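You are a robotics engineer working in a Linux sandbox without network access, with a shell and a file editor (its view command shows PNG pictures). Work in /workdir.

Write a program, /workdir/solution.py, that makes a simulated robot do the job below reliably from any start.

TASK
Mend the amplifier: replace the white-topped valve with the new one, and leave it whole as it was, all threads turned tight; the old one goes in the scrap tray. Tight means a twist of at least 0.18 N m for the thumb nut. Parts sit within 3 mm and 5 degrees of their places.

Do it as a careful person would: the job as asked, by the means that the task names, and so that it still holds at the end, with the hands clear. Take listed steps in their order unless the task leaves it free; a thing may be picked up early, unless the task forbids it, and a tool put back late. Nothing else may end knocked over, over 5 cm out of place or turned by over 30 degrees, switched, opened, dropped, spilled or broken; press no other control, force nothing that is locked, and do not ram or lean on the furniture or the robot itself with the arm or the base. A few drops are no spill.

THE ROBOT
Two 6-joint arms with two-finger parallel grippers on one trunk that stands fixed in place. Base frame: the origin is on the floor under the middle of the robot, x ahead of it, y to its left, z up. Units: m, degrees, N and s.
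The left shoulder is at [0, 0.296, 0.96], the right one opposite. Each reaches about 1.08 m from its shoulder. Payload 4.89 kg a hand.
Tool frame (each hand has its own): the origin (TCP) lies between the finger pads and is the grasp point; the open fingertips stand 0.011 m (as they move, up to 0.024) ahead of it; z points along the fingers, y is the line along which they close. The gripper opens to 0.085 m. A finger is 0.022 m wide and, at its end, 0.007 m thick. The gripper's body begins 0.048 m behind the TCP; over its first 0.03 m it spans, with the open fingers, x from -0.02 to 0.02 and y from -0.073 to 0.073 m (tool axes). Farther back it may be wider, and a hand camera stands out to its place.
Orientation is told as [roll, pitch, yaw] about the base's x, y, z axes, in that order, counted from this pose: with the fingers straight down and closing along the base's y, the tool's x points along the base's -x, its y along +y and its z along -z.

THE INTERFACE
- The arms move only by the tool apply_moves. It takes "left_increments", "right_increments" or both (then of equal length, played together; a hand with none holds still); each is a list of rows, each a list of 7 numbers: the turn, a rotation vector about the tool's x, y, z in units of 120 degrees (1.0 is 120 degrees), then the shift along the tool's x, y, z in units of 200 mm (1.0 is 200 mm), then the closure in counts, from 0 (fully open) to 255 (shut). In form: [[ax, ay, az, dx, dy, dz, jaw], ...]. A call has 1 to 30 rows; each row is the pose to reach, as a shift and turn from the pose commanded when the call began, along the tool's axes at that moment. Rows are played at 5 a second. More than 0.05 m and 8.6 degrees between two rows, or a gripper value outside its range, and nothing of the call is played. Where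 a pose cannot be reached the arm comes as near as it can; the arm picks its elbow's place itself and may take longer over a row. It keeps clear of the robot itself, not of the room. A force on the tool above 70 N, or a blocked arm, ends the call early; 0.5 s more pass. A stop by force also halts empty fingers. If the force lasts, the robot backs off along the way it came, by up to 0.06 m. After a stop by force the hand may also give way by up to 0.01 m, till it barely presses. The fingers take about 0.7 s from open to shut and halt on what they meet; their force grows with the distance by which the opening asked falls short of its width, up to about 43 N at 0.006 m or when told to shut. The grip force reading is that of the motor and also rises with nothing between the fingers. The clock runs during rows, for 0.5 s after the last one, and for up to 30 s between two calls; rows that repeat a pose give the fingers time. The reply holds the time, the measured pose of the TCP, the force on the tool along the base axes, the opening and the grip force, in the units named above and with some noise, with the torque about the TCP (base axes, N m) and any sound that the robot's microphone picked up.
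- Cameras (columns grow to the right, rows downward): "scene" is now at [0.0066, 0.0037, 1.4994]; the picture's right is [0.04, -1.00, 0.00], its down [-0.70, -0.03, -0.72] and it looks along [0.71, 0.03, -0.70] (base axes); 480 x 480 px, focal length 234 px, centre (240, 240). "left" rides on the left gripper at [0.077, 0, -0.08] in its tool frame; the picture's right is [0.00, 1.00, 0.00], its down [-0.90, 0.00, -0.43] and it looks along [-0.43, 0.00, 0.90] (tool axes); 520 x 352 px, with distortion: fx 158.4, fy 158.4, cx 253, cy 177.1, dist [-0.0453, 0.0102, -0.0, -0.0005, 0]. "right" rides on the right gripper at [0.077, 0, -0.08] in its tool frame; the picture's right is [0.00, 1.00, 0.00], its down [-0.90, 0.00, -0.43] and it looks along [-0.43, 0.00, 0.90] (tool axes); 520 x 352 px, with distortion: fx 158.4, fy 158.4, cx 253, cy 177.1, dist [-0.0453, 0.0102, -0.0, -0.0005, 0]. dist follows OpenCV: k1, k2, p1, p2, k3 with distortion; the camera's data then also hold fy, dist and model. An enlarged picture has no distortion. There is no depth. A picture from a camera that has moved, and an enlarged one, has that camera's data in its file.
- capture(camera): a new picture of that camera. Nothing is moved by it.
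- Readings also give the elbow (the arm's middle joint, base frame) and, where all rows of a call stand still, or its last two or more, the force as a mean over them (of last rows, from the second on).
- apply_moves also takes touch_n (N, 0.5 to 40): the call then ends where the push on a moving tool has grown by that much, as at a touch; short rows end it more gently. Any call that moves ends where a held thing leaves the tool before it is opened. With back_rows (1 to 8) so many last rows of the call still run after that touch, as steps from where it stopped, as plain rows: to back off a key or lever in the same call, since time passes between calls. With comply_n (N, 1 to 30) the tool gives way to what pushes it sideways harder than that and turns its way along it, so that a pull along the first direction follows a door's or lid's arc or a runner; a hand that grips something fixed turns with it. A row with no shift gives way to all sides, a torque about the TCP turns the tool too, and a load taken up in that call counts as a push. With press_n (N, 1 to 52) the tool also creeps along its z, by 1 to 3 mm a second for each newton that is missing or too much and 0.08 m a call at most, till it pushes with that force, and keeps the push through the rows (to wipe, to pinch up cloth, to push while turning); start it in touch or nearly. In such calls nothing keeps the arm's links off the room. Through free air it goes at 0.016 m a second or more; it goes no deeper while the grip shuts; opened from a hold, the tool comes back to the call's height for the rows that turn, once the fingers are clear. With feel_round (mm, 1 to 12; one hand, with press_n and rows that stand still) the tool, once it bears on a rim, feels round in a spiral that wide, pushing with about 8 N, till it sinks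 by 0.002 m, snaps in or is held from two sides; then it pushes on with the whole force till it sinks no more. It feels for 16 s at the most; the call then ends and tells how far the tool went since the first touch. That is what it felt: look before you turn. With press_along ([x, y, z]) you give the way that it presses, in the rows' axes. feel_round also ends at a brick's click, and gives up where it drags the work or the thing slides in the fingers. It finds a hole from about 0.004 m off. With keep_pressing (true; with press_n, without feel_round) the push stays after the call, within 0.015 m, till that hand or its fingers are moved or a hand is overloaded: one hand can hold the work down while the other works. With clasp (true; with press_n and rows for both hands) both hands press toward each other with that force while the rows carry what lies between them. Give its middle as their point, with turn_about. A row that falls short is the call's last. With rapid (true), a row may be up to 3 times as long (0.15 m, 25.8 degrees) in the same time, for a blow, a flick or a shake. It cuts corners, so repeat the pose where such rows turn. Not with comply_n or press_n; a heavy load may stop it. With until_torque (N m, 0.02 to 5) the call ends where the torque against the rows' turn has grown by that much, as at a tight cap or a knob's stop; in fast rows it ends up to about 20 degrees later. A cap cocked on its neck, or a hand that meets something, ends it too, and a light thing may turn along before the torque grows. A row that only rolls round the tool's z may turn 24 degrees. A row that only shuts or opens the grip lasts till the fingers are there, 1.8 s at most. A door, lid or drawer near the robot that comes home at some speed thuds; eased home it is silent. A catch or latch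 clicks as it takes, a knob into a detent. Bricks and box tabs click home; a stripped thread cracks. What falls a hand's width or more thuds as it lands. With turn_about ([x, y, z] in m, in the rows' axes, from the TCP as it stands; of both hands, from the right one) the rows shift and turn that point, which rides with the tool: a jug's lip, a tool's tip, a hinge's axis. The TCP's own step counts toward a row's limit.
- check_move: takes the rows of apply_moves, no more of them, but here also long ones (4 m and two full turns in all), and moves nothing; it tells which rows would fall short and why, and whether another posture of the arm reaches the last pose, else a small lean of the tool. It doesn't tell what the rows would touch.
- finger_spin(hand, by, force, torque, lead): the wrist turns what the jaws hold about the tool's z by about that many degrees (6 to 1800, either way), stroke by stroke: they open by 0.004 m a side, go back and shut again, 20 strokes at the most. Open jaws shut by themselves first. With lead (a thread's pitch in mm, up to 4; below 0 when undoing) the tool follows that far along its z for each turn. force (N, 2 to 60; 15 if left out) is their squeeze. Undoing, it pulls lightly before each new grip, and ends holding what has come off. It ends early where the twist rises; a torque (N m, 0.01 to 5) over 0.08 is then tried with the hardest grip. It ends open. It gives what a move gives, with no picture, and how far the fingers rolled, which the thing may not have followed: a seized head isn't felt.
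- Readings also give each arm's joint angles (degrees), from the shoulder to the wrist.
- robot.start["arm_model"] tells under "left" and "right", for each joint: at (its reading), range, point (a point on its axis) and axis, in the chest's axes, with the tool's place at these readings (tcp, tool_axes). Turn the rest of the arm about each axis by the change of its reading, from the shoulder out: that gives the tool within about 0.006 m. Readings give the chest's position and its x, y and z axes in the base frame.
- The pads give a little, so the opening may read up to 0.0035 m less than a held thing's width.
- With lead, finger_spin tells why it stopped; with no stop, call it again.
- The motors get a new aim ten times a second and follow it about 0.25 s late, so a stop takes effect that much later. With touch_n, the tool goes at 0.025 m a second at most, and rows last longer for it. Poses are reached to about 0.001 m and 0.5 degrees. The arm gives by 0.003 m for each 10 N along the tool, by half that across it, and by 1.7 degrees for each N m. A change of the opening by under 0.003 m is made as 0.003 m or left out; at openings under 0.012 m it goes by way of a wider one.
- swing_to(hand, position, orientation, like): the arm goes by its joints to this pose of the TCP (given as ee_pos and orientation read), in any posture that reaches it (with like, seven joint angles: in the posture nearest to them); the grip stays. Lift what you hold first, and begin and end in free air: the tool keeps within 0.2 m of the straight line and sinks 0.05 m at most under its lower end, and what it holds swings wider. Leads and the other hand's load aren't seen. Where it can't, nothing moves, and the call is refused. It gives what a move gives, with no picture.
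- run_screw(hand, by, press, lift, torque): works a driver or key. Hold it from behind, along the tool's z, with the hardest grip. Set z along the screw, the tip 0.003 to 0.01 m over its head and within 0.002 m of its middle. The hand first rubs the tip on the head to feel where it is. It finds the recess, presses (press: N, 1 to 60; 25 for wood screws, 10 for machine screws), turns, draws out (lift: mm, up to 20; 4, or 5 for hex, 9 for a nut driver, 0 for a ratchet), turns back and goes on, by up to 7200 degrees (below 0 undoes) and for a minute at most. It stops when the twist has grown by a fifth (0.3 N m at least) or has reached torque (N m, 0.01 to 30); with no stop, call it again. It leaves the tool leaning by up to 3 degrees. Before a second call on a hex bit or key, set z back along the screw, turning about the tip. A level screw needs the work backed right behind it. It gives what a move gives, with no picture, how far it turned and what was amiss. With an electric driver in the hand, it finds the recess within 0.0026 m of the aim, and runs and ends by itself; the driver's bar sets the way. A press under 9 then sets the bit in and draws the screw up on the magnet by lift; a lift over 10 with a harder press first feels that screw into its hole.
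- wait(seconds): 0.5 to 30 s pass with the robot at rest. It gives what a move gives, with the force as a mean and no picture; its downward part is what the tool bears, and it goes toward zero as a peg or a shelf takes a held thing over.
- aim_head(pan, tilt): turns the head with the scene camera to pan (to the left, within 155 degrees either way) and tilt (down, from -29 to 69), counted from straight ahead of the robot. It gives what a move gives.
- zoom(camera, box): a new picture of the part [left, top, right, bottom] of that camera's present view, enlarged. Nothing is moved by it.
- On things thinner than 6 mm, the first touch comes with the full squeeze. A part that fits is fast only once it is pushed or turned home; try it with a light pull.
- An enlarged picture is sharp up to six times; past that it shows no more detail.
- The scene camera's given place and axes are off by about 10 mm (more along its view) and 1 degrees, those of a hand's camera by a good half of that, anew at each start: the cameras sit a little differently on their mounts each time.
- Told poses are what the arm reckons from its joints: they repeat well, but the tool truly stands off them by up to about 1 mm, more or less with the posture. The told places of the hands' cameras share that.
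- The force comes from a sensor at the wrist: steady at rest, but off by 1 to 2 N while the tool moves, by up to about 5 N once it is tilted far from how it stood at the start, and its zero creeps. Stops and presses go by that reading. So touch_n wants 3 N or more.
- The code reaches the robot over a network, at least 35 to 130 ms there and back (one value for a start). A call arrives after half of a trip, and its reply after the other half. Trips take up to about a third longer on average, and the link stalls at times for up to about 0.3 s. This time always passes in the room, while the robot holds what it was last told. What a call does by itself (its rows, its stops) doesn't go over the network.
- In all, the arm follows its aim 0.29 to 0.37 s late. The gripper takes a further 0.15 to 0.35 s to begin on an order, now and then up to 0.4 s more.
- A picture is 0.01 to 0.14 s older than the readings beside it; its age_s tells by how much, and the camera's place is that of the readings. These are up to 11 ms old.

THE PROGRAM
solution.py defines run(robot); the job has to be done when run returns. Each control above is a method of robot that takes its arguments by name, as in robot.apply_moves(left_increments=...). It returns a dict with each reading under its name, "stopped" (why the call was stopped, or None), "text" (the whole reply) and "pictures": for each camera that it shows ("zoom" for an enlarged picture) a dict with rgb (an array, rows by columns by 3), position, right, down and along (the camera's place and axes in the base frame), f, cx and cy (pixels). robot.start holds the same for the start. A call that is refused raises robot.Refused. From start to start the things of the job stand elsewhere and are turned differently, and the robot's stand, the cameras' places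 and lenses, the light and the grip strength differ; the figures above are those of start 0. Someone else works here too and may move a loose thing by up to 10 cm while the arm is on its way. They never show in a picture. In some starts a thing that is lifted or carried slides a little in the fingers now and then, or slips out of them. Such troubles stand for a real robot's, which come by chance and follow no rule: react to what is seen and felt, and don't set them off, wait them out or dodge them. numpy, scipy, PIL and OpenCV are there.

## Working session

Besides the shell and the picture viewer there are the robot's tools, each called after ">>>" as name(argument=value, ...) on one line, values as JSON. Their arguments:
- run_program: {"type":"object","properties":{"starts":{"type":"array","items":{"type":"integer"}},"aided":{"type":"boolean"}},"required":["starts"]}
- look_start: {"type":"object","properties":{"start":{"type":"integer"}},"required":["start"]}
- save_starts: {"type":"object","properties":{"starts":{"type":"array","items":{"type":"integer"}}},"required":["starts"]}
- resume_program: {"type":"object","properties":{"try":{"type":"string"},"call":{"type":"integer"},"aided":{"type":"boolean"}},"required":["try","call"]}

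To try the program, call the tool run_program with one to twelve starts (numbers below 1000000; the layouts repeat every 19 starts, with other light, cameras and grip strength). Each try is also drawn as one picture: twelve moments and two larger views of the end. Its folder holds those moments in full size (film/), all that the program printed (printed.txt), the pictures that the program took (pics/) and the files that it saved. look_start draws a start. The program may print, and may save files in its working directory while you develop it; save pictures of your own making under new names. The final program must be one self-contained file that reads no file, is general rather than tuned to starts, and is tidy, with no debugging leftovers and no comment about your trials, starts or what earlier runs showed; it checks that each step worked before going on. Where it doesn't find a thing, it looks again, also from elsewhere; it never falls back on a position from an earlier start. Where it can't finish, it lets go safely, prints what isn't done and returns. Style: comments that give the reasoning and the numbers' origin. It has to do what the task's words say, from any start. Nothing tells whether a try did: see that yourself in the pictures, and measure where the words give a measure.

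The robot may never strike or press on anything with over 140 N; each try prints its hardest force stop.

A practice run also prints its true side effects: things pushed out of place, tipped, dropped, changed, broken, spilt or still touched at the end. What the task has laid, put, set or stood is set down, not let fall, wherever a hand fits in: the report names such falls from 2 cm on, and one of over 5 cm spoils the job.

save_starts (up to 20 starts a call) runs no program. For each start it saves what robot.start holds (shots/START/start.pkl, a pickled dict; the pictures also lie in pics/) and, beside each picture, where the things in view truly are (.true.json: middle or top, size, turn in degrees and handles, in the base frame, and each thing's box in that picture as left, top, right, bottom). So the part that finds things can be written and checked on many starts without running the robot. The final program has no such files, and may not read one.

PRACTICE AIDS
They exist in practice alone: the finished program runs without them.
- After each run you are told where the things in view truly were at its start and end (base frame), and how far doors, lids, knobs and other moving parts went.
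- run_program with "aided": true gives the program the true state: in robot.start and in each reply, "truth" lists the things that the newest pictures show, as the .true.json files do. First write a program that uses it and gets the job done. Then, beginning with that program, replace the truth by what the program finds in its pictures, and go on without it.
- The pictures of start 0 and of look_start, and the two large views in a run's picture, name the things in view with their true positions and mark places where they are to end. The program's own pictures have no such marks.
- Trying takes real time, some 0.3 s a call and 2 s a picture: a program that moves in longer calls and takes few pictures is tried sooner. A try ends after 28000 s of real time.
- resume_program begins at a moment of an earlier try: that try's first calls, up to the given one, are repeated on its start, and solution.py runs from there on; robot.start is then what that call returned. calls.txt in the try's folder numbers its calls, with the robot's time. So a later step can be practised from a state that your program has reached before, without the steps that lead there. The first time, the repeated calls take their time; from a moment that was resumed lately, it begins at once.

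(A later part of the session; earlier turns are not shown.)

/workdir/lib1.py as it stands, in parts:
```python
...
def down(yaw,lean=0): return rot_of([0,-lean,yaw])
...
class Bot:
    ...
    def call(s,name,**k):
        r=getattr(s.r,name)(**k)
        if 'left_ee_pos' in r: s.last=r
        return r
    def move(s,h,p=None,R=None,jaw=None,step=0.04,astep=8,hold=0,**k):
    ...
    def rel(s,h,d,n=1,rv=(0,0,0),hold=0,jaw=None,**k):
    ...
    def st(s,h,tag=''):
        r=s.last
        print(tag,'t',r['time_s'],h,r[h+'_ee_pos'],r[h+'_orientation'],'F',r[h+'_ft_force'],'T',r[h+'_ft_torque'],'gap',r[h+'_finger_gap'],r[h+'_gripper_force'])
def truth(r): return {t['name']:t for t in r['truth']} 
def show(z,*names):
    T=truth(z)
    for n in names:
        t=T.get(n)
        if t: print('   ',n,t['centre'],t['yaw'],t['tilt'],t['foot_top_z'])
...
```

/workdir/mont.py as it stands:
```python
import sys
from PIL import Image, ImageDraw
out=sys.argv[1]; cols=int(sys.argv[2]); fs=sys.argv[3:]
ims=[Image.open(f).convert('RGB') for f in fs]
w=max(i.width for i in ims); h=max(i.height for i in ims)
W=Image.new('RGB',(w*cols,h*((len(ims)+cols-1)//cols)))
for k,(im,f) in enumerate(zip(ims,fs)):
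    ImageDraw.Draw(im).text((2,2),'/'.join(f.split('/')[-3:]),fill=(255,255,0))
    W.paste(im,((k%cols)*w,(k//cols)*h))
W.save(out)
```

```bash
cd /workdir; tail -2 runs/010_start0/calls.txt; cat > ex8.py <<'EOF'
def run(robot):
    b=Bot(robot); h='right'
    b.move(h,[0.705,-0.466,1.03],down(95),jaw=20,hold=3)
    z=robot.zoom(camera=h,box=[130,150,380,320]); show(z,'valve cage'); c=truth(z)['valve cage']; x,y,_=c['centre']
    b.move(h,[x,y,0.939],down(c['yaw']+180),step=0.02)
    b.move(h,jaw=110,hold=4); b.st(h,'grip')
    b.move(h,[x,y,1.11],step=0.015)
    b.move(h,[0.7325,-0.17,1.11],down(93),step=0.015)
    assert b.last['right_finger_gap']>0.052
    z=robot.zoom(camera=h,box=[130,150,380,320]); show(z,'valve cage')
    for dx,dy,dyaw in ((0.002,0,0),(0,0.003,0),(0,0,3),(0,0,0)):
        print('--',dx,dy,dyaw)
        b.move(h,[0.7325+dx,-0.17+dy,1.02],down(93+dyaw),step=0.02); b.st(h,'above')
        z=robot.zoom(camera=h,box=[190,200,320,290]); show(z,'valve cage')
        b.rel(h,[0,0,-0.035],n=20,touch_n=4); b.st(h,'touch')
        b.rel(h,[0,0,0],hold=9,press_n=8); b.st(h,'press')
        z=robot.zoom(camera=h,box=[190,200,320,290]); show(z,'valve cage')
        if (dx,dy,dyaw)!=(0,0,0): b.rel(h,[0,0,0.025],n=5)
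    b.rel(h,[0,0,0],jaw=20,hold=3)
    b.move(h,[0.7325,-0.17,1.07])
    b.move(h,[0.70,-0.35,1.07],down(0),jaw=120)
    b.move(h,[0.70,-0.35,0.92]);
    b.move(h,[0.7005,-0.35,0.877],step=0.01);
    b.move(h,jaw=195,hold=4); b.st(h,'grip')
    z=robot.zoom(camera=h,box=[190,180,320,270]); show(z,'valve cage','thumb nut')
    b.move(h,[0.70,-0.35,1.05],step=0.015)
    b.move(h,[0.7322,-0.1695,1.05],step=0.015)
    b.move(h,[0.7322,-0.1695,1.035]); b.st(h,'above')
    z=robot.zoom(camera=h,box=[190,180,320,270]); show(z,'valve cage','thumb nut')
    b.rel(h,[0,0,-0.02],n=15,touch_n=3); b.st(h,'touch')
    z=robot.zoom(camera=h,box=[190,180,320,270]); show(z,'valve cage','thumb nut')
EOF
cat lib1.py ex8.py > solution.py
```

```text
124 431.3 s apply_moves
125 436.2 s apply_moves
```

>>> resume_program(try="runs/010_start0", call=124, aided=true)

```text
start 0: the program ran to its end; ended at 499 s after 43 calls; force stops 0; side effects: va nut is still touched; picture: runs/011_start0/film.png
truly, at the start (base frame, m): guitar amplifier middle [0.753, -0.169, 0.926], turned -87.0 degrees; valve cage middle [0.732, -0.17, 0.948], turned -87.0 degrees; brown output valve middle [0.734, -0.213, 0.934], turned -87.0 degrees; new valve middle [0.702, 0.025, 0.904], turned -98.0 degrees; thumb nut middle [0.732, -0.17, 0.998], turned -87.0 degrees; white-topped valve middle [0.73, -0.127, 0.937], turned -87.0 degrees; scrap top [0.781, 0.16, 0.854], turned -71.0 degrees
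truly, at the end (base frame, m): guitar amplifier middle [0.753, -0.169, 0.926], turned -87.0 degrees; valve cage middle [0.733, -0.169, 0.948], turned -87.0 degrees; brown output valve middle [0.734, -0.213, 0.934], turned -87.0 degrees; new valve middle [0.729, -0.126, 0.943], turned -87.0 degrees; thumb nut middle [0.733, -0.17, 1.009], turned -128.0 degrees; white-topped valve middle [0.777, 0.159, 0.87], turned 109.0 degrees; scrap top [0.781, 0.16, 0.854], turned -71.0 degrees; valve holder middle [0.702, 0.025, 0.861], turned -98.0 degrees; offcut dish middle [0.955, -0.08, 0.871], turned -90.0 degrees; guitar tuner middle [0.95, -0.28, 0.865], turned -90.0 degrees; guitar pick middle [0.909, -0.376, 0.857], turned -70.0 degrees; guitar pick middle [0.939, -0.406, 0.857], turned -30.0 degrees; scrap tray middle [0.781, 0.16, 0.865], turned -71.0 degrees; d string tuning key middle [1.019, 0.019, 0.872], turned to 0.0 degrees (shut -3600.0, open 1080.0); fret wire box middle [0.99, 0.13, 0.863], turned -93.0 degrees
truly, parts that move: d string tuning key turns from -3600 (shut) to 1080 (open) degrees: 0 at the start, 0 to 0 on the way, 0 at the end; tuner power key slides from 0 (shut) to 2 (open) mm: -0 at the start, -0 to -0 on the way, -0 at the end; a string tuning key turns from -3600 (shut) to 1080 (open) degrees: 0 at the start, 0 to 0 on the way, 0 at the end
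0.7327, -0.1673, 1.0069] [0.2, 0.0, 92.8] F [-0.8, -0.2, -2.0] T [0.02, -0.12, 0.0] gap 0.056 42.0
press t 460.2 right [0.7332, -0.1678, 0.9977] [0.1, 0.1, 92.8] F [-1.5, -3.2, 5.6] T [-0.04, -0.07, 0.06] gap 0.056 42.4
    valve cage [0.733, -0.168, 0.951] -87.0 0 [0.908, 0.995]
-- 0 0 3
above t 462.8 right [0.733, -0.1701, 1.0205] [-0.4, 0.0, 96.2] F [-1.0, -0.3, -2.2] T [0.06, -0.14, -0.01] gap 0.056 42.3
    valve cage [0.733, -0.17, 0.971] -84.0 0 [0.928, 1.014]
  >> ["stopped in row 12 (right hand): the force on the tool changed by as much as was asked; the commanded pose now lies on the row's line, as far along as the tool got"]
touch t 465.8 right [0.7327, -0.17, 1.0055] [-0.3, 0.0, 96.2] F [-1.0, -0.3, -1.7] T [0.04, -0.14, 0.0] gap 0.056 42.1
press t 468.4 right [0.7328, -0.17, 1.0053] [-0.4, 0.0, 96.2] F [-2.1, -0.5, 5.5] T [-0.01, -0.11, 0.01] gap 0.056 42.3
    valve cage [0.733, -0.171, 0.956] -84.0 0 [0.913, 0.999]
-- 0 0 0
above t 471.0 right [0.7332, -0.17, 1.0204] [0.2, 0.0, 93.2] F [-1.1, -0.5, -1.9] T [0.08, -0.16, 0.01] gap 0.056 42.7
    valve cage [0.733, -0.171, 0.971] -87.0 0 [0.928, 1.014]
  >> ["stopped in row 14 (right hand): the force on the tool changed by as much as was asked; the commanded pose now lies on the row's line, as far along as the tool got"]
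touch t 474.3 right [0.7331, -0.1695, 1.0021] [0.2, -0.1, 93.2] F [-1.1, 0.1, -1.0] T [0.02, -0.15, -0.01] gap 0.056 42.2
press t 477.0 right [0.733, -0.1691, 0.9976] [0.1, -0.2, 93.1] F [-2.1, -0.1, 5.6] T [0.09, -0.12, -0.07] gap 0.056 42.5
    valve cage [0.733, -0.17, 0.948] -87.0 0 [0.905, 0.991]
grip t 489.4 right [0.6999, -0.3504, 0.8766] [0.0, -0.1, 0.0] F [-0.7, -0.4, 0.0] T [0.05, -0.11, 0.0] gap 0.0256 32.4
    valve cage [0.733, -0.169, 0.948] -87.0 0 [0.905, 0.991]
    thumb nut [0.7, -0.351, 0.857] -128.0 1 [0.85, 0.864]
above t 496.7 right [0.7318, -0.169, 1.0355] [0.1, -0.1, 0.0] F [-1.1, -0.4, -0.2] T [0.08, -0.16, 0.0] gap 0.0256 32.0
    valve cage [0.733, -0.169, 0.948] -87.0 0 [0.905, 0.991]
    thumb nut [0.733, -0.17, 1.016] -128.0 1 [1.008, 1.023]
  >> ["stopped in row 7 (right hand): the force on the tool changed by as much as was asked; the commanded pose now lies on the row's line, as far along as the tool got"]
touch t 498.7 right [0.7321, -0.1691, 1.0282] [0.1, 0.0, 0.0] F [-1.2, -0.2, 0.3] T [0.08, -0.04, -0.01] gap 0.0256 32.1
    valve cage [0.733, -0.169, 0.948] -87.0 0 [0.905, 0.991]
    thumb nut [0.733, -0.17, 1.009] -128.0 1 [1.001, 1.016]
```

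```bash
cd /workdir; cat runs/011*/printed.txt | cut -c1-130 | head -20;  cd runs/011_start0/pics; python3 ../../../mont.py /workdir/v/a.png 4 $(ls *zoom.png | tail -12)
```

```text
    valve cage [0.661, -0.462, 0.893] -87.0 0 [0.85, 0.936]
grip t 437.2 right [0.662, -0.4615, 0.9391] [-0.1, 0.0, 92.8] F [-0.6, -0.3, 0.1] T [-0.11, -0.2, -0.02] gap 0.056 42.2
    valve cage [0.732, -0.17, 1.065] -87.0 0 [1.021, 1.108]
-- 0.002 0 0
above t 446.8 right [0.7337, -0.1698, 1.0209] [0.2, 0.0, 92.8] F [-1.0, -0.4, -1.8] T [0.05, -0.16, 0.01] gap 0.056 42.2
    valve cage [0.734, -0.17, 0.975] -87.0 0 [0.932, 1.018]
  >> ["stopped in row 11 (right hand): the force on the tool changed by as much as was asked; the commanded pose now lies on the r
touch t 449.6 right [0.734, -0.1697, 1.0063] [0.2, 0.0, 92.8] F [-1.2, -0.2, -1.2] T [0.04, -0.12, -0.01] gap 0.056 42.3
press t 452.3 right [0.7338, -0.1693, 0.9972] [0.4, -0.5, 92.9] F [-2.9, -0.8, 5.8] T [0.27, 0.07, 0.04] gap 0.056 42.1
    valve cage [0.733, -0.17, 0.951] -87.0 1 [0.907, 0.995]
-- 0 0.003 0
above t 454.9 right [0.7322, -0.167, 1.0204] [0.2, 0.0, 92.7] F [-1.4, -0.3, -2.0] T [0.04, -0.2, -0.01] gap 0.056 42.3
    valve cage [0.732, -0.167, 0.974] -87.0 0 [0.931, 1.018]
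  >> ["stopped in row 11 (right hand): the force on the tool changed by as much as was asked; the commanded pose now lies on the r
touch t 457.6 right [0.7327, -0.1673, 1.0069] [0.2, 0.0, 92.8] F [-0.8, -0.2, -2.0] T [0.02, -0.12, 0.0] gap 0.056 42.0
press t 460.2 right [0.7332, -0.1678, 0.9977] [0.1, 0.1, 92.8] F [-1.5, -3.2, 5.6] T [-0.04, -0.07, 0.06] gap 0.056 42.4
    valve cage [0.733, -0.168, 0.951] -87.0 0 [0.908, 0.995]
-- 0 0 3
above t 462.8 right [0.733, -0.1701, 1.0205] [-0.4, 0.0, 96.2] F [-1.0, -0.3, -2.2] T [0.06, -0.14, -0.01] gap 0.056 42.3
    valve cage [0.733, -0.17, 0.971] -84.0 0 [0.928, 1.014]
```

```bash
cd /workdir; tail -2 runs/011_start0/calls.txt; cat > ex9.py <<'EOF'
def turn(b,h,deg,dz=0,jaw=None,**k):
    if jaw is not None: b.jaw[h]=jaw
    n=int(np.ceil(abs(deg)/23.5))
    rows=[[0,0,deg*i/n/120,0,0,dz*i/n/0.2,b.jaw[h]] for i in range(1,n+1)]
    r=b.call('apply_moves',**{h+'_increments':rows},**k)
    extra=[l[:200] for l in r['text'].split('\n') if not l.startswith(('time_s','left','right','chest','head'))]
    if extra: print('  >>',extra)
    return r
def run(robot):
    b=Bot(robot); h='right'; b.jaw[h]=195
    b.st(h,'start'); show(robot.start,'thumb nut')
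    b.rel(h,[0,0,0],hold=5,press_n=4); b.st(h,'press')
    turn(b,h,-150,press_n=4); b.st(h,'back')
    z=robot.zoom(camera=h,box=[190,180,320,270]); show(z,'thumb nut')
    turn(b,h,300,press_n=4,until_torque=0.15); b.st(h,'fwd')
    z=robot.zoom(camera=h,box=[190,180,320,270]); show(z,'thumb nut')
    b.rel(h,[0,0,0.003],n=2,hold=2); b.st(h,'lift')
    b.rel(h,[0,0,-0.002],n=2); b.st(h,'lift')
    for i in range(10):
        b.rel(h,[0,0,0],jaw=150); b.st(h,'open')
        turn(b,h,-300); 
        b.rel(h,[0,0,0],jaw=195); b.st(h,'shut')
        r=turn(b,h,300,dz=300/360*0.001,until_torque=0.1); b.st(h,'fwd')
        z=robot.zoom(camera=h,box=[190,180,320,270]); show(z,'thumb nut')
        if r['stopped']: break
EOF
cat lib1.py ex9.py > solution.py
```

```text
166 498.7 s apply_moves
167 498.7 s zoom
```

>>> resume_program(try="runs/011_start0", call=167, aided=true)

```text
start 0: the program ran to its end; ended at 608 s after 57 calls; force stops 1, the hardest at 84 N; side effects: none; picture: runs/012_start0/film.png
truly, at the start (base frame, m): guitar amplifier middle [0.753, -0.169, 0.926], turned -87.0 degrees; valve cage middle [0.732, -0.17, 0.948], turned -87.0 degrees; brown output valve middle [0.734, -0.213, 0.934], turned -87.0 degrees; new valve middle [0.702, 0.025, 0.904], turned -98.0 degrees; thumb nut middle [0.732, -0.17, 0.998], turned -87.0 degrees; white-topped valve middle [0.73, -0.127, 0.937], turned -87.0 degrees; scrap top [0.781, 0.16, 0.854], turned -71.0 degrees
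truly, at the end (base frame, m): guitar amplifier middle [0.753, -0.169, 0.926], turned -87.0 degrees; valve cage middle [0.641, -0.473, 0.878], turned -79.0 degrees; brown output valve middle [0.734, -0.213, 0.934], turned -87.0 degrees; new valve middle [0.73, -0.127, 0.949], turned -87.0 degrees; thumb nut middle [0.143, -0.097, 0.053], turned -36.0 degrees; white-topped valve middle [0.777, 0.159, 0.87], turned 109.0 degrees; scrap top [0.781, 0.16, 0.854], turned -71.0 degrees; valve holder middle [0.702, 0.025, 0.861], turned -98.0 degrees; tuner power key middle [0.936, -0.315, 0.875], slid to -0.0 (shut 0.0, open 0.002); guitar tuner middle [0.95, -0.28, 0.865], turned -90.0 degrees; offcut dish middle [0.955, -0.08, 0.871], turned -90.0 degrees; guitar pick middle [0.909, -0.376, 0.857], turned -70.0 degrees; guitar pick middle [0.939, -0.406, 0.857], turned -30.0 degrees; scrap tray middle [0.781, 0.16, 0.865], turned -71.0 degrees; fret wire box middle [0.99, 0.13, 0.863], turned -93.0 degrees
truly, parts that move: tuner power key slides from 0 (shut) to 2 (open) mm: -0 at the start, -0 to -0 on the way, -0 at the end
 0.01] gap 0.02 0.0
    thumb nut [0.143, -0.097, 0.053] -36.0 0 [0.046, 0.06]
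  >> ['stops so far: 1, the hardest at 84 N']
open t 572.4 right [0.7335, -0.1748, 1.0215] [-0.5, 0.3, -150.4] F [-0.9, -0.5, 0.0] T [0.05, -0.11, 0.0] gap 0.0352 0.1
  >> ['stops so far: 1, the hardest at 84 N']
  >> ['stops so far: 1, the hardest at 84 N']
shut t 577.0 right [0.7334, -0.1749, 1.0218] [-0.5, -0.2, 149.8] F [-0.3, 0.1, 0.3] T [-0.01, -0.03, -0.01] gap 0.02 0.0
  >> ['stops so far: 1, the hardest at 84 N']
fwd t 580.2 right [0.7335, -0.1748, 1.0208] [-0.3, 0.4, -150.2] F [-0.4, -0.1, 0.2] T [0.0, -0.04, 0.0] gap 0.0204 0.0
    thumb nut [0.143, -0.097, 0.053] -36.0 0 [0.046, 0.06]
  >> ['stops so far: 1, the hardest at 84 N']
open t 581.5 right [0.7334, -0.1747, 1.0208] [-0.3, 0.4, -150.1] F [-0.5, -0.1, 0.3] T [0.0, -0.06, 0.0] gap 0.0352 0.0
  >> ['stops so far: 1, the hardest at 84 N']
  >> ['stops so far: 1, the hardest at 84 N']
shut t 586.0 right [0.7335, -0.1747, 1.0207] [-0.7, -0.4, 149.5] F [-0.6, -0.4, 0.4] T [0.04, -0.1, 0.0] gap 0.0204 0.1
  >> ['stops so far: 1, the hardest at 84 N']
fwd t 589.3 right [0.7334, -0.1754, 1.0198] [-0.4, 0.3, -150.4] F [-0.7, -0.2, 0.4] T [0.02, -0.1, 0.0] gap 0.0204 0.1
    thumb nut [0.143, -0.097, 0.053] -36.0 0 [0.046, 0.06]
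  >> ['stops so far: 1, the hardest at 84 N']
open t 590.9 right [0.7334, -0.1752, 1.0197] [-0.4, 0.3, -150.2] F [-0.8, -0.2, 0.5] T [0.02, -0.12, -0.01] gap 0.0352 0.1
  >> ['stops so far: 1, the hardest at 84 N']
  >> ['stops so far: 1, the hardest at 84 N']
shut t 595.4 right [0.7333, -0.1751, 1.0196] [-0.5, -0.4, 149.5] F [-0.8, 0.0, 0.4] T [-0.01, -0.11, 0.01] gap 0.0204 0.0
  >> ['stops so far: 1, the hardest at 84 N']
fwd t 598.6 right [0.7334, -0.1748, 1.0193] [-0.4, 0.5, -150.4] F [-0.9, 0.1, 0.6] T [-0.03, -0.12, 0.01] gap 0.0204 0.0
    thumb nut [0.143, -0.097, 0.053] -36.0 0 [0.046, 0.06]
  >> ['stops so far: 1, the hardest at 84 N']
open t 599.9 right [0.7335, -0.1748, 1.0191] [-0.4, 0.5, -150.3] F [-0.7, 0.1, 0.6] T [-0.02, -0.1, 0.02] gap 0.0352 0.0
  >> ['stops so far: 1, the hardest at 84 N']
  >> ['stops so far: 1, the hardest at 84 N']
shut t 604.5 right [0.7335, -0.1746, 1.0193] [-0.6, -0.3, 149.8] F [-0.4, -0.2, 0.1] T [0.01, -0.06, 0.0] gap 0.0204 0.1
  >> ['stops so far: 1, the hardest at 84 N']
fwd t 607.7 right [0.7333, -0.1748, 1.0179] [-0.4, 0.4, -150.4] F [-0.5, 0.2, 0.3] T [-0.04, -0.08, 0.01] gap 0.0204 0.1
    thumb nut [0.143, -0.097, 0.053] -36.0 0 [0.046, 0.06]
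```

```bash
cd /workdir; cat runs/012*/printed.txt | cut -c1-150 | head -40;  cd runs/012_start0/pics; python3 ../../../mont.py /workdir/v/a.png 4 $(ls *zoom.png | tail -12)
```

```text
start t 505.1 right [0.7331, -0.1748, 1.0268] [0.4, -0.1, -0.4] F [-0.7, -0.2, 0.6] T [0.02, -0.11, 0.0] gap 0.0256 25.8
    thumb nut [0.733, -0.175, 1.009] -126.0 0 [1.002, 1.016]
  >> ['stops so far: 1, the hardest at 84 N']
press t 507.0 right [0.7332, -0.1748, 1.0267] [0.5, -0.2, -0.4] F [-0.7, -0.2, 4.6] T [0.03, -0.09, -0.01] gap 0.0256 25.3
  >> ['stops so far: 1, the hardest at 84 N']
back t 509.4 right [0.7337, -0.1752, 1.026] [-0.7, -0.2, 149.9] F [1.4, -0.3, 4.7] T [0.09, -0.18, -0.02] gap 0.024 20.6
    thumb nut [0.734, -0.176, 1.009] 39.0 6 [1.0, 1.017]
  >> ['stops so far: 1, the hardest at 84 N']
fwd t 513.1 right [0.7328, -0.1745, 1.0266] [-0.6, 0.5, -150.5] F [-1.1, -0.4, 3.4] T [0.11, -0.11, -0.02] gap 0.024 20.7
    thumb nut [0.733, -0.175, 1.009] 98.0 5 [1.001, 1.018]
  >> ['stops so far: 1, the hardest at 84 N']
lift t 514.6 right [0.733, -0.1752, 1.0286] [-0.6, 0.5, -150.3] F [-1.0, -0.7, -0.4] T [0.1, -0.13, -0.01] gap 0.024 20.6
  >> ['stops so far: 1, the hardest at 84 N']
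lift t 515.7 right [0.7327, -0.1751, 1.0266] [-0.6, 0.5, -150.3] F [-1.1, -0.4, 0.4] T [0.06, -0.13, 0.0] gap 0.024 20.5
  >> ['stops so far: 1, the hardest at 84 N']
open t 517.0 right [0.7327, -0.1751, 1.0266] [-0.6, 0.5, -150.3] F [-1.1, -0.3, 0.1] T [0.04, -0.13, 0.0] gap 0.0352 0.0
  >> ['heard: thud', 'stops so far: 1, the hardest at 84 N']
  >> ['stops so far: 1, the hardest at 84 N']
shut t 521.5 right [0.7332, -0.1748, 1.0263] [-0.6, -0.3, 149.6] F [-0.7, -0.1, 0.2] T [0.01, -0.08, 0.01] gap 0.02 0.1
  >> ['stops so far: 1, the hardest at 84 N']
fwd t 524.7 right [0.7332, -0.1748, 1.0257] [-0.5, 0.4, -150.4] F [-0.5, -0.1, 0.2] T [0.03, -0.08, -0.01] gap 0.02 0.1
    thumb nut [0.143, -0.097, 0.053] -36.0 0 [0.046, 0.06]
  >> ['stops so far: 1, the hardest at 84 N']
open t 526.2 right [0.7332, -0.1749, 1.0257] [-0.5, 0.4, -150.4] F [-0.5, 0.0, 0.2] T [0.02, -0.09, -0.01] gap 0.0352 0.0
  >> ['stops so far: 1, the hardest at 84 N']
  >> ['stops so far: 1, the hardest at 84 N']
shut t 530.8 right [0.7331, -0.175, 1.0255] [-0.5, -0.3, 149.6] F [-1.0, 0.1, 0.0] T [-0.03, -0.15, -0.01] gap 0.02 0.1
  >> ['stops so far: 1, the hardest at 84 N']
fwd t 534.4 right [0.7333, -0.1748, 1.0248] [-0.6, 0.2, -150.3] F [-0.9, -0.4, 0.4] T [0.03, -0.14, 0.01] gap 0.02 0.1
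    thumb nut [0.143, -0.097, 0.053] -36.0 0 [0.046, 0.06]
  >> ['stops so far: 1, the hardest at 84 N']
open t 535.7 right [0.7334, -0.1748, 1.0247] [-0.6, 0.2, -150.2] F [-0.9, -0.2, 0.4] T [0.01, -0.13, 0.01] gap 0.0352 0.0
  >> ['stops so far: 1, the hardest at 84 N']
  >> ['stops so far: 1, the hardest at 84 N']
shut t 540.2 right [0.7332, -0.1747, 1.0242] [-0.6, -0.3, 149.5] F [-0.9, 0.0, 0.3] T [-0.02, -0.13, 0.0] gap 0.02 0.1
  >> ['stops so far: 1, the hardest at 84 N']
fwd t 543.5 right [0.7333, -0.1749, 1.0237] [-0.3, 0.5, -150.3] F [-0.8, -0.3, 0.2] T [0.01, -0.11, 0.02] gap 0.02 0.1
    thumb nut [0.143, -0.097, 0.053] -36.0 0 [0.046, 0.06]
  >> ['stops so far: 1, the hardest at 84 N']
open t 544.8 right [0.7333, -0.1748, 1.0238] [-0.3, 0.5, -150.3] F [-0.8, -0.2, 0.2] T [0.02, -0.11, 0.02] gap 0.0352 0.0
```

```bash
cd /workdir; cat > aided1.py <<'EOF'
import numpy as np, cv2, pickle
from scipy.spatial.transform import Rotation as Rot
R0=np.diag([-1.,1,-1]); JO=[0,1,3,4,5,6]
def rot_of(o): return Rot.from_euler('xyz',o,degrees=True).as_matrix()@R0
def down(yaw,lean=0): return rot_of([0,-lean,yaw])
def rotv(v): return cv2.Rodrigues(np.asarray(v,float))[0]
def logr(R): return Rot.from_matrix(R).as_rotvec()
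def wrap(a): return (a+180)%360-180
def head(yaw): return np.array([np.cos(np.radians(yaw)),np.sin(np.radians(yaw)),0])
Z=np.array([0,0,1.])
class Lost(Exception): pass
LOG=[]
class Arm:
    def __init__(s,rig,h):
        s.rig=rig; s.h=h; start=rig.last; m=start['arm_model'][h]
        o=np.array(start['chest position']); A=np.array(start['chest axes']).T
        s.at=np.radians(m['at'])[JO]; s.lim=np.radians(m['range'])[JO]
        s.pt=np.array(m['point'])[JO]@A.T+o; ax=np.array(m['axis'])[JO]@A.T; s.ax=ax/np.linalg.norm(ax,axis=1)[:,None]
        s.p0=s.p; s.R0=s.R; s.jaw=0; s.yaw=s.get('orientation')[2]
    def get(s,k): return np.array(s.rig.last[s.h+'_'+k],float)
    @property
    def p(s): return s.get('ee_pos')
    @property
    def R(s): return rot_of(s.get('orientation'))
    @property
    def q(s): return np.radians(s.get('joint angles'))[JO]
    @property
    def gap(s): return float(s.get('finger_gap'))
    @property
    def pose(s):
        o=s.get('orientation'); return np.r_[s.p,s.yaw+wrap(o[2]-s.yaw),-o[1]]
    def fk(s,q):
        R=np.eye(3); t=np.zeros(3); P=[];A=[]
        for pt,ax,d in zip(s.pt,s.ax,q-s.at):
            P.append(R@pt+t); A.append(R@ax)
            Q=rotv(ax*d); t=t+R@(pt-Q@pt); R=R@Q
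        return R@s.p0+t,R@s.R0,np.array(P),np.array(A)
    def ik(s,p,R,q):
        for _ in range(40):
            pp,RR,P,A=s.fk(q)
            e=np.r_[p-pp,0.3*cv2.Rodrigues(R@RR.T)[0].ravel()]
            if np.abs(e).max()<3e-4: return q
            J=np.c_[np.cross(A,pp-P),0.3*A].T
            d=np.linalg.solve(J.T@J+1e-4*np.eye(6),J.T@e)
            q=np.clip(q+d*min(1,0.4/np.abs(d).max()),s.lim[:,0],s.lim[:,1])
        return None
    def reach(s,pose):
        q=s.at; a=np.r_[s.p0,0,0]
        for t in (.25,.5,.75,1):
            c=a+(np.array(pose)-a)*t
            q=s.ik(c[:3],down(c[3],c[4]),q)
            if q is None: return False
        return np.degrees(q[2])>25
    def play(s,rows,**k):
        r=s.rig.call('apply_moves',**{s.h+'_increments':[[float(x) for x in q] for q in rows]},**k)
        return r
    def go(s,*poses,step=0.04,astep=8,**k):
        path=[]; a=s.pose
        for b in poses:
            b=np.array(b,float); d=b-a
            n=int(max(1,np.ceil(np.linalg.norm(d[:3])/step),np.ceil(np.hypot(d[3],d[4])/astep)))
            path+=[a+d*i/n for i in range(1,n+1)]; a=b
        while path:
            p0,Ra,y0=s.p,s.R,s.pose[3]; part=[]
            while path and len(part)<30 and abs(path[0][3]-y0)<150: part.append(path.pop(0))
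            r=s.play([[*(np.degrees(logr(Ra.T@down(c[3],c[4])))/120),*(Ra.T@(c[:3]-p0)/0.2),s.jaw] for c in part],**k)
            s.yaw=part[-1][3] if not r['stopped'] else (y0+part[-1][3])/2
            if r['stopped']: return r
        if np.linalg.norm(s.p-a[:3])>0.004: print('SHORT',a,s.pose)
        return r
    def shift(s,d,n=1,hold=0,**k):
        d=s.R.T@np.array(d,float)/0.2
        return s.play([[0,0,0,*(d*min(i,n)/n),s.jaw] for i in range(1,n+hold+1)],**k)
    def grip(s,gap):
        s.jaw=float(np.clip((0.0853-gap)/0.000336,0,255)); return s.play([[0,0,0,0,0,0,s.jaw]])
    def spin(s,deg,dz=0,rate=23.5,**k):
        n=int(np.ceil(abs(deg)/rate)); q0=s.q[5]; y0=s.pose[3]
        r=s.play([[0,0,deg*i/n/120,0,0,dz*i/n/0.2,s.jaw] for i in range(1,n+1)],**k)
        s.yaw=y0+np.degrees(s.q[5]-q0)*s.ax[5][2]
        return r
    def press(s,n,rows=10,**k):
        return s.shift([0,0,0],hold=rows-1,press_n=n,press_along=[float(x) for x in s.R.T@-Z],**k)
    def st(s,tag=''):
        r=s.rig.last;h=s.h
        print(f'{tag:8s}',r['time_s'],h[0],r[h+'_ee_pos'],r[h+'_orientation'],'F',r[h+'_ft_force'],'T',r[h+'_ft_torque'],'gap',r[h+'_finger_gap'],r[h+'_gripper_force'])
    def zoom(s,tag,pt=None,half=None,box=None):
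        if box is None:
            C=s.p+s.R@[0.077,0,-0.08]; M=s.R@np.array([[0,1,0],[-.903,0,-.43],[-.43,0,.903]]).T
            v=M.T@(np.array(pt)-C); u=np.array([253,177])+158.4*v[:2]/v[2]; w=max(158.4*half/v[2],30)
            box=[u[0]-w*1.477,u[1]-w,u[0]+w*1.477,u[1]+w]
            box=[max(box[0],0),max(box[1],0),min(box[2],520),min(box[3],352)]
        return s.rig.zoom(s.h,box,tag)
class Rig:
    def __init__(s,robot):
        s.robot=robot; s.last=robot.start; s.T={}; s.note(robot.start)
        s.L=Arm(s,'left'); s.Rr=Arm(s,'right')
    def note(s,r):
        for t in r.get('truth',[]): s.T[t['name']]=t
    def call(s,name,**k):
        r=getattr(s.robot,name)(**k)
        if 'left_ee_pos' in r: s.last=r
        s.note(r)
        extra=[l[:110] for l in r['text'].split('\n') if not l.startswith(('time_s','left','right','chest','head')) and 'as much as was asked' not in l]
        if extra and name=='apply_moves': print('  >>',extra)
        return r
    def zoom(s,cam,box,tag):
        r=s.call('zoom',camera=cam,box=[int(round(x)) for x in box]) if box is not None else s.call('capture',camera=cam)
        pic=dict(list(r['pictures'].values())[0]); pic['rgb']=cv2.imencode('.png',pic['rgb'])[1]
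        LOG.append(dict(tag=tag,cam=cam,pic=pic,read={k:v for k,v in s.last.items() if k not in('pictures','truth','text','arm_model')},truth=dict(s.T),box=box))
        return r
    def where(s,n):
        t=s.T[n]; return np.array(t.get('centre',t.get('top'))),t['yaw']+90,t.get('tilt',0)
    def scene(s,tag,pt,half):
        p=s.robot.start['pictures']['scene']; v=np.array([p['right'],p['down'],p['along']])@(np.array(pt)-p['position'])
        u=240+p['f']*v[:2]/v[2]; w=max(p['f']*half/v[2],40)
        return s.zoom('scene',np.clip([u[0]-w,u[1]-w,u[0]+w,u[1]+w],0,480),tag)
def held(a,w):
    if a.gap<w-0.004: raise Lost()
def vp(pt,yaw,lean): return np.r_[np.array(pt)-0.01*down(yaw,lean)[:,2],yaw,lean]
FB=[150,190,360,332]
def job(g):
    rest={'left':[0.40,0.38,1.22,0,0],'right':[0.40,-0.50,1.22,0,0]}
    c,ay,_=g.where('thumb nut'); f=head(ay); l=head(ay+90); post=np.r_[c[:2],0]
    g.scene('scene_all',c+0.12*l-0.1*Z,0.42)
    for a in (g.L,g.Rr): a.go(rest[a.h])
    N=g.Rr if g.Rr.reach([*c[:2],1.12,ay,0]) else g.L; V=g.L
    print('hand',N.h)
    mid=post+0.02*f+0.93*Z
    for k,dy in enumerate((-70,0,90)):
        N.go([*c[:2],1.12,ay+dy,0]); N.zoom(f'amp{k}',mid,0.11)
        if k==1: N.zoom('fingers',box=FB); g.zoom(N.h,None,'wide')
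    N.go([*(post-0.12*f+1.07*Z),ay,35]); N.zoom('amp3',mid,0.10)
    bench=np.round(np.degrees(np.arctan2(*(g.where('scrap')[0]-c)[1::-1]))-90); by=38 if ay>35 else 0
    nutpark=post+0.03*head(by)-0.20*head(by+90); cagepark=post+0.03*head(by)-0.32*head(by+90)
    N.go([*cagepark[:2],1.12,by,0]); g.zoom(N.h,None,'bench'); N.zoom('fingers_wood',box=FB)
    # nut off
    c,ay,_=g.where('thumb nut'); post=np.r_[c[:2],0]
    N.grip(0.042); N.go([*c[:2],1.12,ay,0],[*c[:2],1.05,ay,0]); N.zoom('nut_hover',c,0.05)
    c,ay,_=g.where('thumb nut'); post=np.r_[c[:2],0]; f=head(ay); l=head(ay+90)
    N.go([*c[:2],1.025,ay,0]); N.go([*c[:2],1.005,ay,0],step=0.002,touch_n=3); N.st('cage top'); N.shift([0,0,0.003])
    N.zoom('nut_at',c,0.035)
    N.spin(155+np.degrees(N.q[5])*N.ax[5][2])
    for i in range(14):
        N.st('open'); N.grip(0.018); N.st('shut')
        if i==0:
            for j in range(5): N.spin(-4); N.st('loosen')
            N.spin(-290,dz=-0.0008)
        else: N.spin(-310,dz=-0.00086)
        N.st('turned'); F0=N.get('ft_force')[2]
        N.shift([0,0,0.002],hold=1); N.st('pull')
        if N.get('ft_force')[2]>F0-1.5 and N.get('ft_force')[2]>-2: break
        N.shift([0,0,-0.002]); N.grip(0.036); N.spin(310)
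    def nut_to(a,yaw):
        N.go([*N.p[:2],1.05,N.pose[3],0],[*a[:2],1.05,yaw,0],step=0.02,astep=8)
    try:
        N.shift([0,0,0.012],n=2); N.zoom('nut_held',N.p+N.R@[0,0,0.015],0.035); held(N,0.026)
        y=N.pose[3]; N.go([*(post-0.11*l)[:2],1.04,y,0],[*nutpark[:2],1.0,y,0],[*nutpark[:2],0.89,y,0],step=0.02); held(N,0.026)
        N.shift([0,0,-0.025],n=12,touch_n=3); N.st('nut down'); held(N,0.026); N.grip(0.042)
    except Lost: print('LOST nut'); N.grip(0.042)
    N.shift([0,0,0.06],n=2); N.zoom('nut_parked',N.p*[1,1,0]+0.86*Z,0.06); print(g.T['thumb nut'])
    N.go([*N.p[:2],1.08,N.pose[3],0])
    # cage off
    def take_cage():
        cc,cy,tilt=g.where('valve cage'); 
        N.grip(0.08); N.go([*N.p[:2],1.09,N.pose[3],0],[*cc[:2],1.09,cy+90,0],[*cc[:2],cc[2]+0.12,cy+90,0]); N.zoom('cage_hover',cc+0.04*Z,0.075)
        cc,cy,tilt=g.where('valve cage')
        if tilt>5: print('cage tilted',g.T['valve cage']); raise SystemExit
        N.go([*cc[:2],cc[2]+0.075,cy+90,0]); N.go([*cc[:2],cc[2]+0.045,cy+90,0],step=0.005,touch_n=6); N.grip(0.048); N.st('cage grip')
        N.zoom('cage_grip',box=[130,130,380,300]); return cc,cy
    try:
        cc,cy=take_cage()
        N.go([*cc[:2],1.105,cy+90,0],step=0.015); held(N,0.056); N.zoom('cage_up',box=[130,130,380,300])
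        N.go([*cagepark[:2],1.105,by+90,0],[*cagepark[:2],0.955,by+90,0],step=0.02); held(N,0.056)
        N.shift([0,0,-0.03],n=15,touch_n=3); N.st('cage down'); held(N,0.056)
    except Lost: print('LOST cage')
    N.grip(0.08); N.go([*N.p[:2],1.12,N.pose[3],0]); N.zoom('cage_parked',N.p*[1,1,0]+0.9*Z,0.13); print(g.T['valve cage'])
    N.go(rest[N.h]); g.scene('scene_open',c-0.1*Z,0.42)
    # old valve
    w,ay,_=g.where('white-topped valve'); f=head(ay); mid=post+0.92*Z
    for k,(dy,ln) in enumerate(((-60,35),(20,35),(-15,20))):
        P=np.r_[mid+0.15*Z-0.10*head(ay+dy),ay+dy,ln]
        if V.reach(P): V.go(P); V.zoom(f'open{k}',mid,0.10)
    V.zoom('fingersV',box=FB)
    w,ay,_=g.where('white-topped valve'); y=ay-15; G=vp(w+0.018*Z,y,35); z=down(y,35)[:,2]
    V.grip(0.044); V.go(G-np.r_[0.06*z,0,0]); V.zoom('old_hover',w,0.06)
    V.go(G-np.r_[0.03*z,0,0]); V.go(G,step=0.005,touch_n=5); V.st('at old'); V.grip(0.022); V.st('grip')
    V.zoom('old_grip',w-0.01*Z,0.05)
    V.shift([0,0,0.03],n=10); V.st('pulled'); V.zoom('old_held',w+0.015*Z,0.05)
    t,ty,_=g.where('scrap'); ty=wrap(ty); 
    try:
        held(V,0.03)
        ly=ty-180 if ty>-5 else max(ty,-25)-180+0 if ty>-20 else ty+180-15
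        cands=[yy for yy in (ty-180,ty+180,ty-165,ty+165,ty-155,ty+155) if V.reach(vp([*(t+0.02*head(yy))[:2],0.87],yy,-52)) and V.reach(vp([*(t+0.02*head(yy))[:2],1.0],yy,-52))]
        print('tray yaw',ty,cands); ly=cands[0]
        A=V.pose; A[2]=1.05; B=vp([*(t+0.02*head(ly))[:2],1.0],ly,-52); M=(A+B)/2; M[2]=1.07; M[4]=0
        V.go(A,M,B,step=0.02); held(V,0.03); V.zoom('tray_held',t,0.10); g.scene('scene_tray',t,0.2)
        t,ty,_=g.where('scrap'); B=vp([*(t+0.02*head(ly))[:2],0.89],ly,-52); V.go(B,step=0.02); held(V,0.03)
        V.shift([0,0,-0.03],n=15,touch_n=3); V.st('in tray'); held(V,0.03)
    except Lost: print('LOST old')
    V.grip(0.042); V.shift([0,0,0.1],n=4); V.zoom('tray_after',t,0.09); print(g.T['white-topped valve'])
    n,ny,_=g.where('new valve'); y=ny-15; z=down(y,35)[:,2]; G=vp(n+0.018*Z,y,35)
    A=V.pose; A[2]=1.08; B=G-np.r_[0.10*z,0,0]; M=B.copy(); M[2]=1.08
    V.go(A,M,B); V.zoom('new_far',n,0.13)
    for attempt in range(3):
      try:
        n,ny,tilt=g.where('new valve')
        if tilt>5 or n[2]>0.91: print('new valve astray',g.T['new valve']); raise SystemExit
        y=ny-15; z=down(y,35)[:,2]; G=vp(n+0.018*Z,y,35)
        V.grip(0.05); V.go(G-np.r_[0.06*z,0,0]); V.zoom('new_hover',n,0.06)
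        if np.linalg.norm(g.where('new valve')[0]-n)>0.002: print('MOVED new'); continue
        V.go(G-np.r_[0.03*z,0,0]); V.go(G,step=0.005,touch_n=5); V.grip(0.022); V.st('grip new')
        V.shift([0,0,0.03],n=5); held(V,0.03); V.zoom('new_held',n+0.015*Z,0.05)
        A=V.pose; A[2]=1.0; S=vp(w+0.018*Z,ay-15,35); B=S.copy(); B[2]=1.0
        V.go(A,B,step=0.02); held(V,0.03); V.zoom('new_over',w,0.06)
        for k in range(4):
            n,ny,tilt=g.where('new valve'); P=V.pose; P[:3]+=w+0.018*Z-n; P[3]+=ay-ny
            V.go(P,step=0.01); V.zoom('new_above',w-0.015*Z,0.04); V.st('above'); print(g.T['new valve']); held(V,0.03)
            n,ny,tilt=g.where('new valve')
            if np.linalg.norm((n-w)[:2])<0.0015 and abs(ny-ay)<2: break
        V.shift([0,0,-0.02],n=12,touch_n=4); V.st('touch')
        r=V.press(24,rows=14); V.st('pressed'); V.zoom('new_in',w-0.015*Z,0.04); print(g.T['new valve'])
        break
      except Lost:
        print('LOST new'); V.grip(0.05); P=V.pose; P[2]=1.08; V.go(P); g.zoom(V.h,None,'lost_new'); print(g.T['new valve'])
    V.shift([0,0,0.003]); V.grip(0.044); V.shift(-0.07*V.R[:,2],n=4); V.zoom('new_done',w,0.06)
    P=V.pose; P[2]=1.15; V.go(P,rest[V.h])
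    # cage on
    N.go([*c[:2],1.10,ay+90,0]); N.zoom('open_top',mid,0.10)
    for attempt in range(4):
      try:
        cc,cy=take_cage()
        N.go([*cc[:2],1.11,cy+90,0],[*c[:2],1.11,ay+90,0],step=0.02); held(N,0.056); N.zoom('cage_over',box=[130,130,380,300])
        for zc in (0.975,):
            cc,cy,tilt=g.where('valve cage'); P=N.pose; P[:3]+=[c[0]-cc[0],c[1]-cc[1],zc-cc[2]]; P[3]+=ay-cy
            N.go(P,step=0.008,touch_n=5); held(N,0.056); N.zoom('cage_low',box=[150,150,360,292]); print(g.T['valve cage'])
        N.shift([0,0,-0.035],n=15,touch_n=4); N.st('touch'); N.press(8); N.st('pressed'); N.zoom('cage_in',box=[150,150,360,292]); print(g.T['valve cage'])
        N.shift([0,0,0.002]); N.grip(0.08); N.go([*N.p[:2],1.09,N.pose[3],0]); N.zoom('cage_done',c,0.08); print(g.T['valve cage'])
        break
      except Lost: print('LOST cage'); N.grip(0.08); N.go([*N.p[:2],1.12,N.pose[3],0]); g.zoom(N.h,None,'lost_cage'); print(g.T['valve cage'])
    for attempt in range(4):
      try:
        n,_,tilt=g.where('thumb nut'); N.grip(0.045)
        N.go([*N.p[:2],1.08,N.pose[3],0],[*n[:2],1.08,ay,0],[*n[:2],n[2]+0.07,ay,0]); N.zoom('nut_hover2',n,0.05)
        n,_,tilt=g.where('thumb nut')
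        if 10<tilt<170 or n[2]<0.8: print('nut astray',g.T['thumb nut']); raise SystemExit
        N.go([*n[:2],n[2]+0.028,ay,0],step=0.02); N.shift([0,0,-0.02],n=10,touch_n=3); N.shift([0,0,0.003]); N.grip(0.018); N.zoom('nut_grip2',n,0.035)
        N.go([*n[:2],1.04,ay,0],[*c[:2],1.04,ay,0],step=0.02); held(N,0.026); N.zoom('nut_over',c+0.015*Z,0.035)
        n,_,tilt=g.where('thumb nut'); P=N.pose; P[:3]+=[c[0]-n[0],c[1]-n[1],1.013-n[2]]; N.go(P,step=0.005); N.st('above'); held(N,0.026)
        N.shift([0,0,-0.012],n=10,touch_n=3); N.st('touch'); N.zoom('nut_touch',c+0.01*Z,0.035); print(g.T['thumb nut'])
        N.press(4,rows=6); N.st('press')
        N.spin(-155+np.degrees(N.q[5])*N.ax[5][2],press_n=4); N.st('back'); N.zoom('nut_back',c+0.01*Z,0.035); print(g.T['thumb nut'])
        N.spin(310,press_n=4,until_torque=0.15); N.st('fwd'); N.zoom('nut_fwd',c+0.01*Z,0.035); print(g.T['thumb nut'])
        N.shift([0,0,0.003],hold=2); N.st('pull')
        if N.get('ft_force')[2]>-2:
            print('not caught'); N.press(8,rows=3,feel_round=3); N.st('felt'); print(g.last['text'][-300:])
            N.spin(-310,press_n=4); N.spin(310,press_n=4,until_torque=0.15); N.st('fwd'); N.shift([0,0,0.003],hold=2); N.st('pull')
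            if N.get('ft_force')[2]>-2: raise SystemExit
        N.shift([0,0,-0.0015]); break
      except Lost: print('LOST nut'); N.grip(0.045); N.go([*N.p[:2],1.10,N.pose[3],0]); g.zoom(N.h,None,'lost_nut'); print(g.T['thumb nut'])
    for i in range(12):
        N.grip(0.036); N.spin(-310); N.grip(0.022); N.st('shut')
        r=N.spin(310,dz=0.00086,until_torque=0.1); N.st('turned')
        if r['stopped']: break
    N.grip(0.036); N.spin(np.degrees(N.q[5])*N.ax[5][2]-60); N.grip(0.018); N.st('regrip')
    for i in range(12):
        N.spin(3); N.st('tighten')
        if abs(N.get('ft_torque')[2])>0.35: break
    N.grip(0.045); N.shift([0,0,0.04],n=2); N.zoom('nut_done',c,0.05); print(g.T['thumb nut']); N.go([*N.p[:2],1.15,N.pose[3],0])
def run(robot):
    g=Rig(robot)
    try: job(g)
    except SystemExit: print('GAVE UP')
    finally:
        pickle.dump(LOG,open('log.pkl','wb'))
    print({k:(v.get('centre'),v['yaw'],v.get('tilt')) for k,v in g.T.items() if 'valve' in k or 'nut' in k})
EOF
cp aided1.py solution.py
```

```text
(no output)
```

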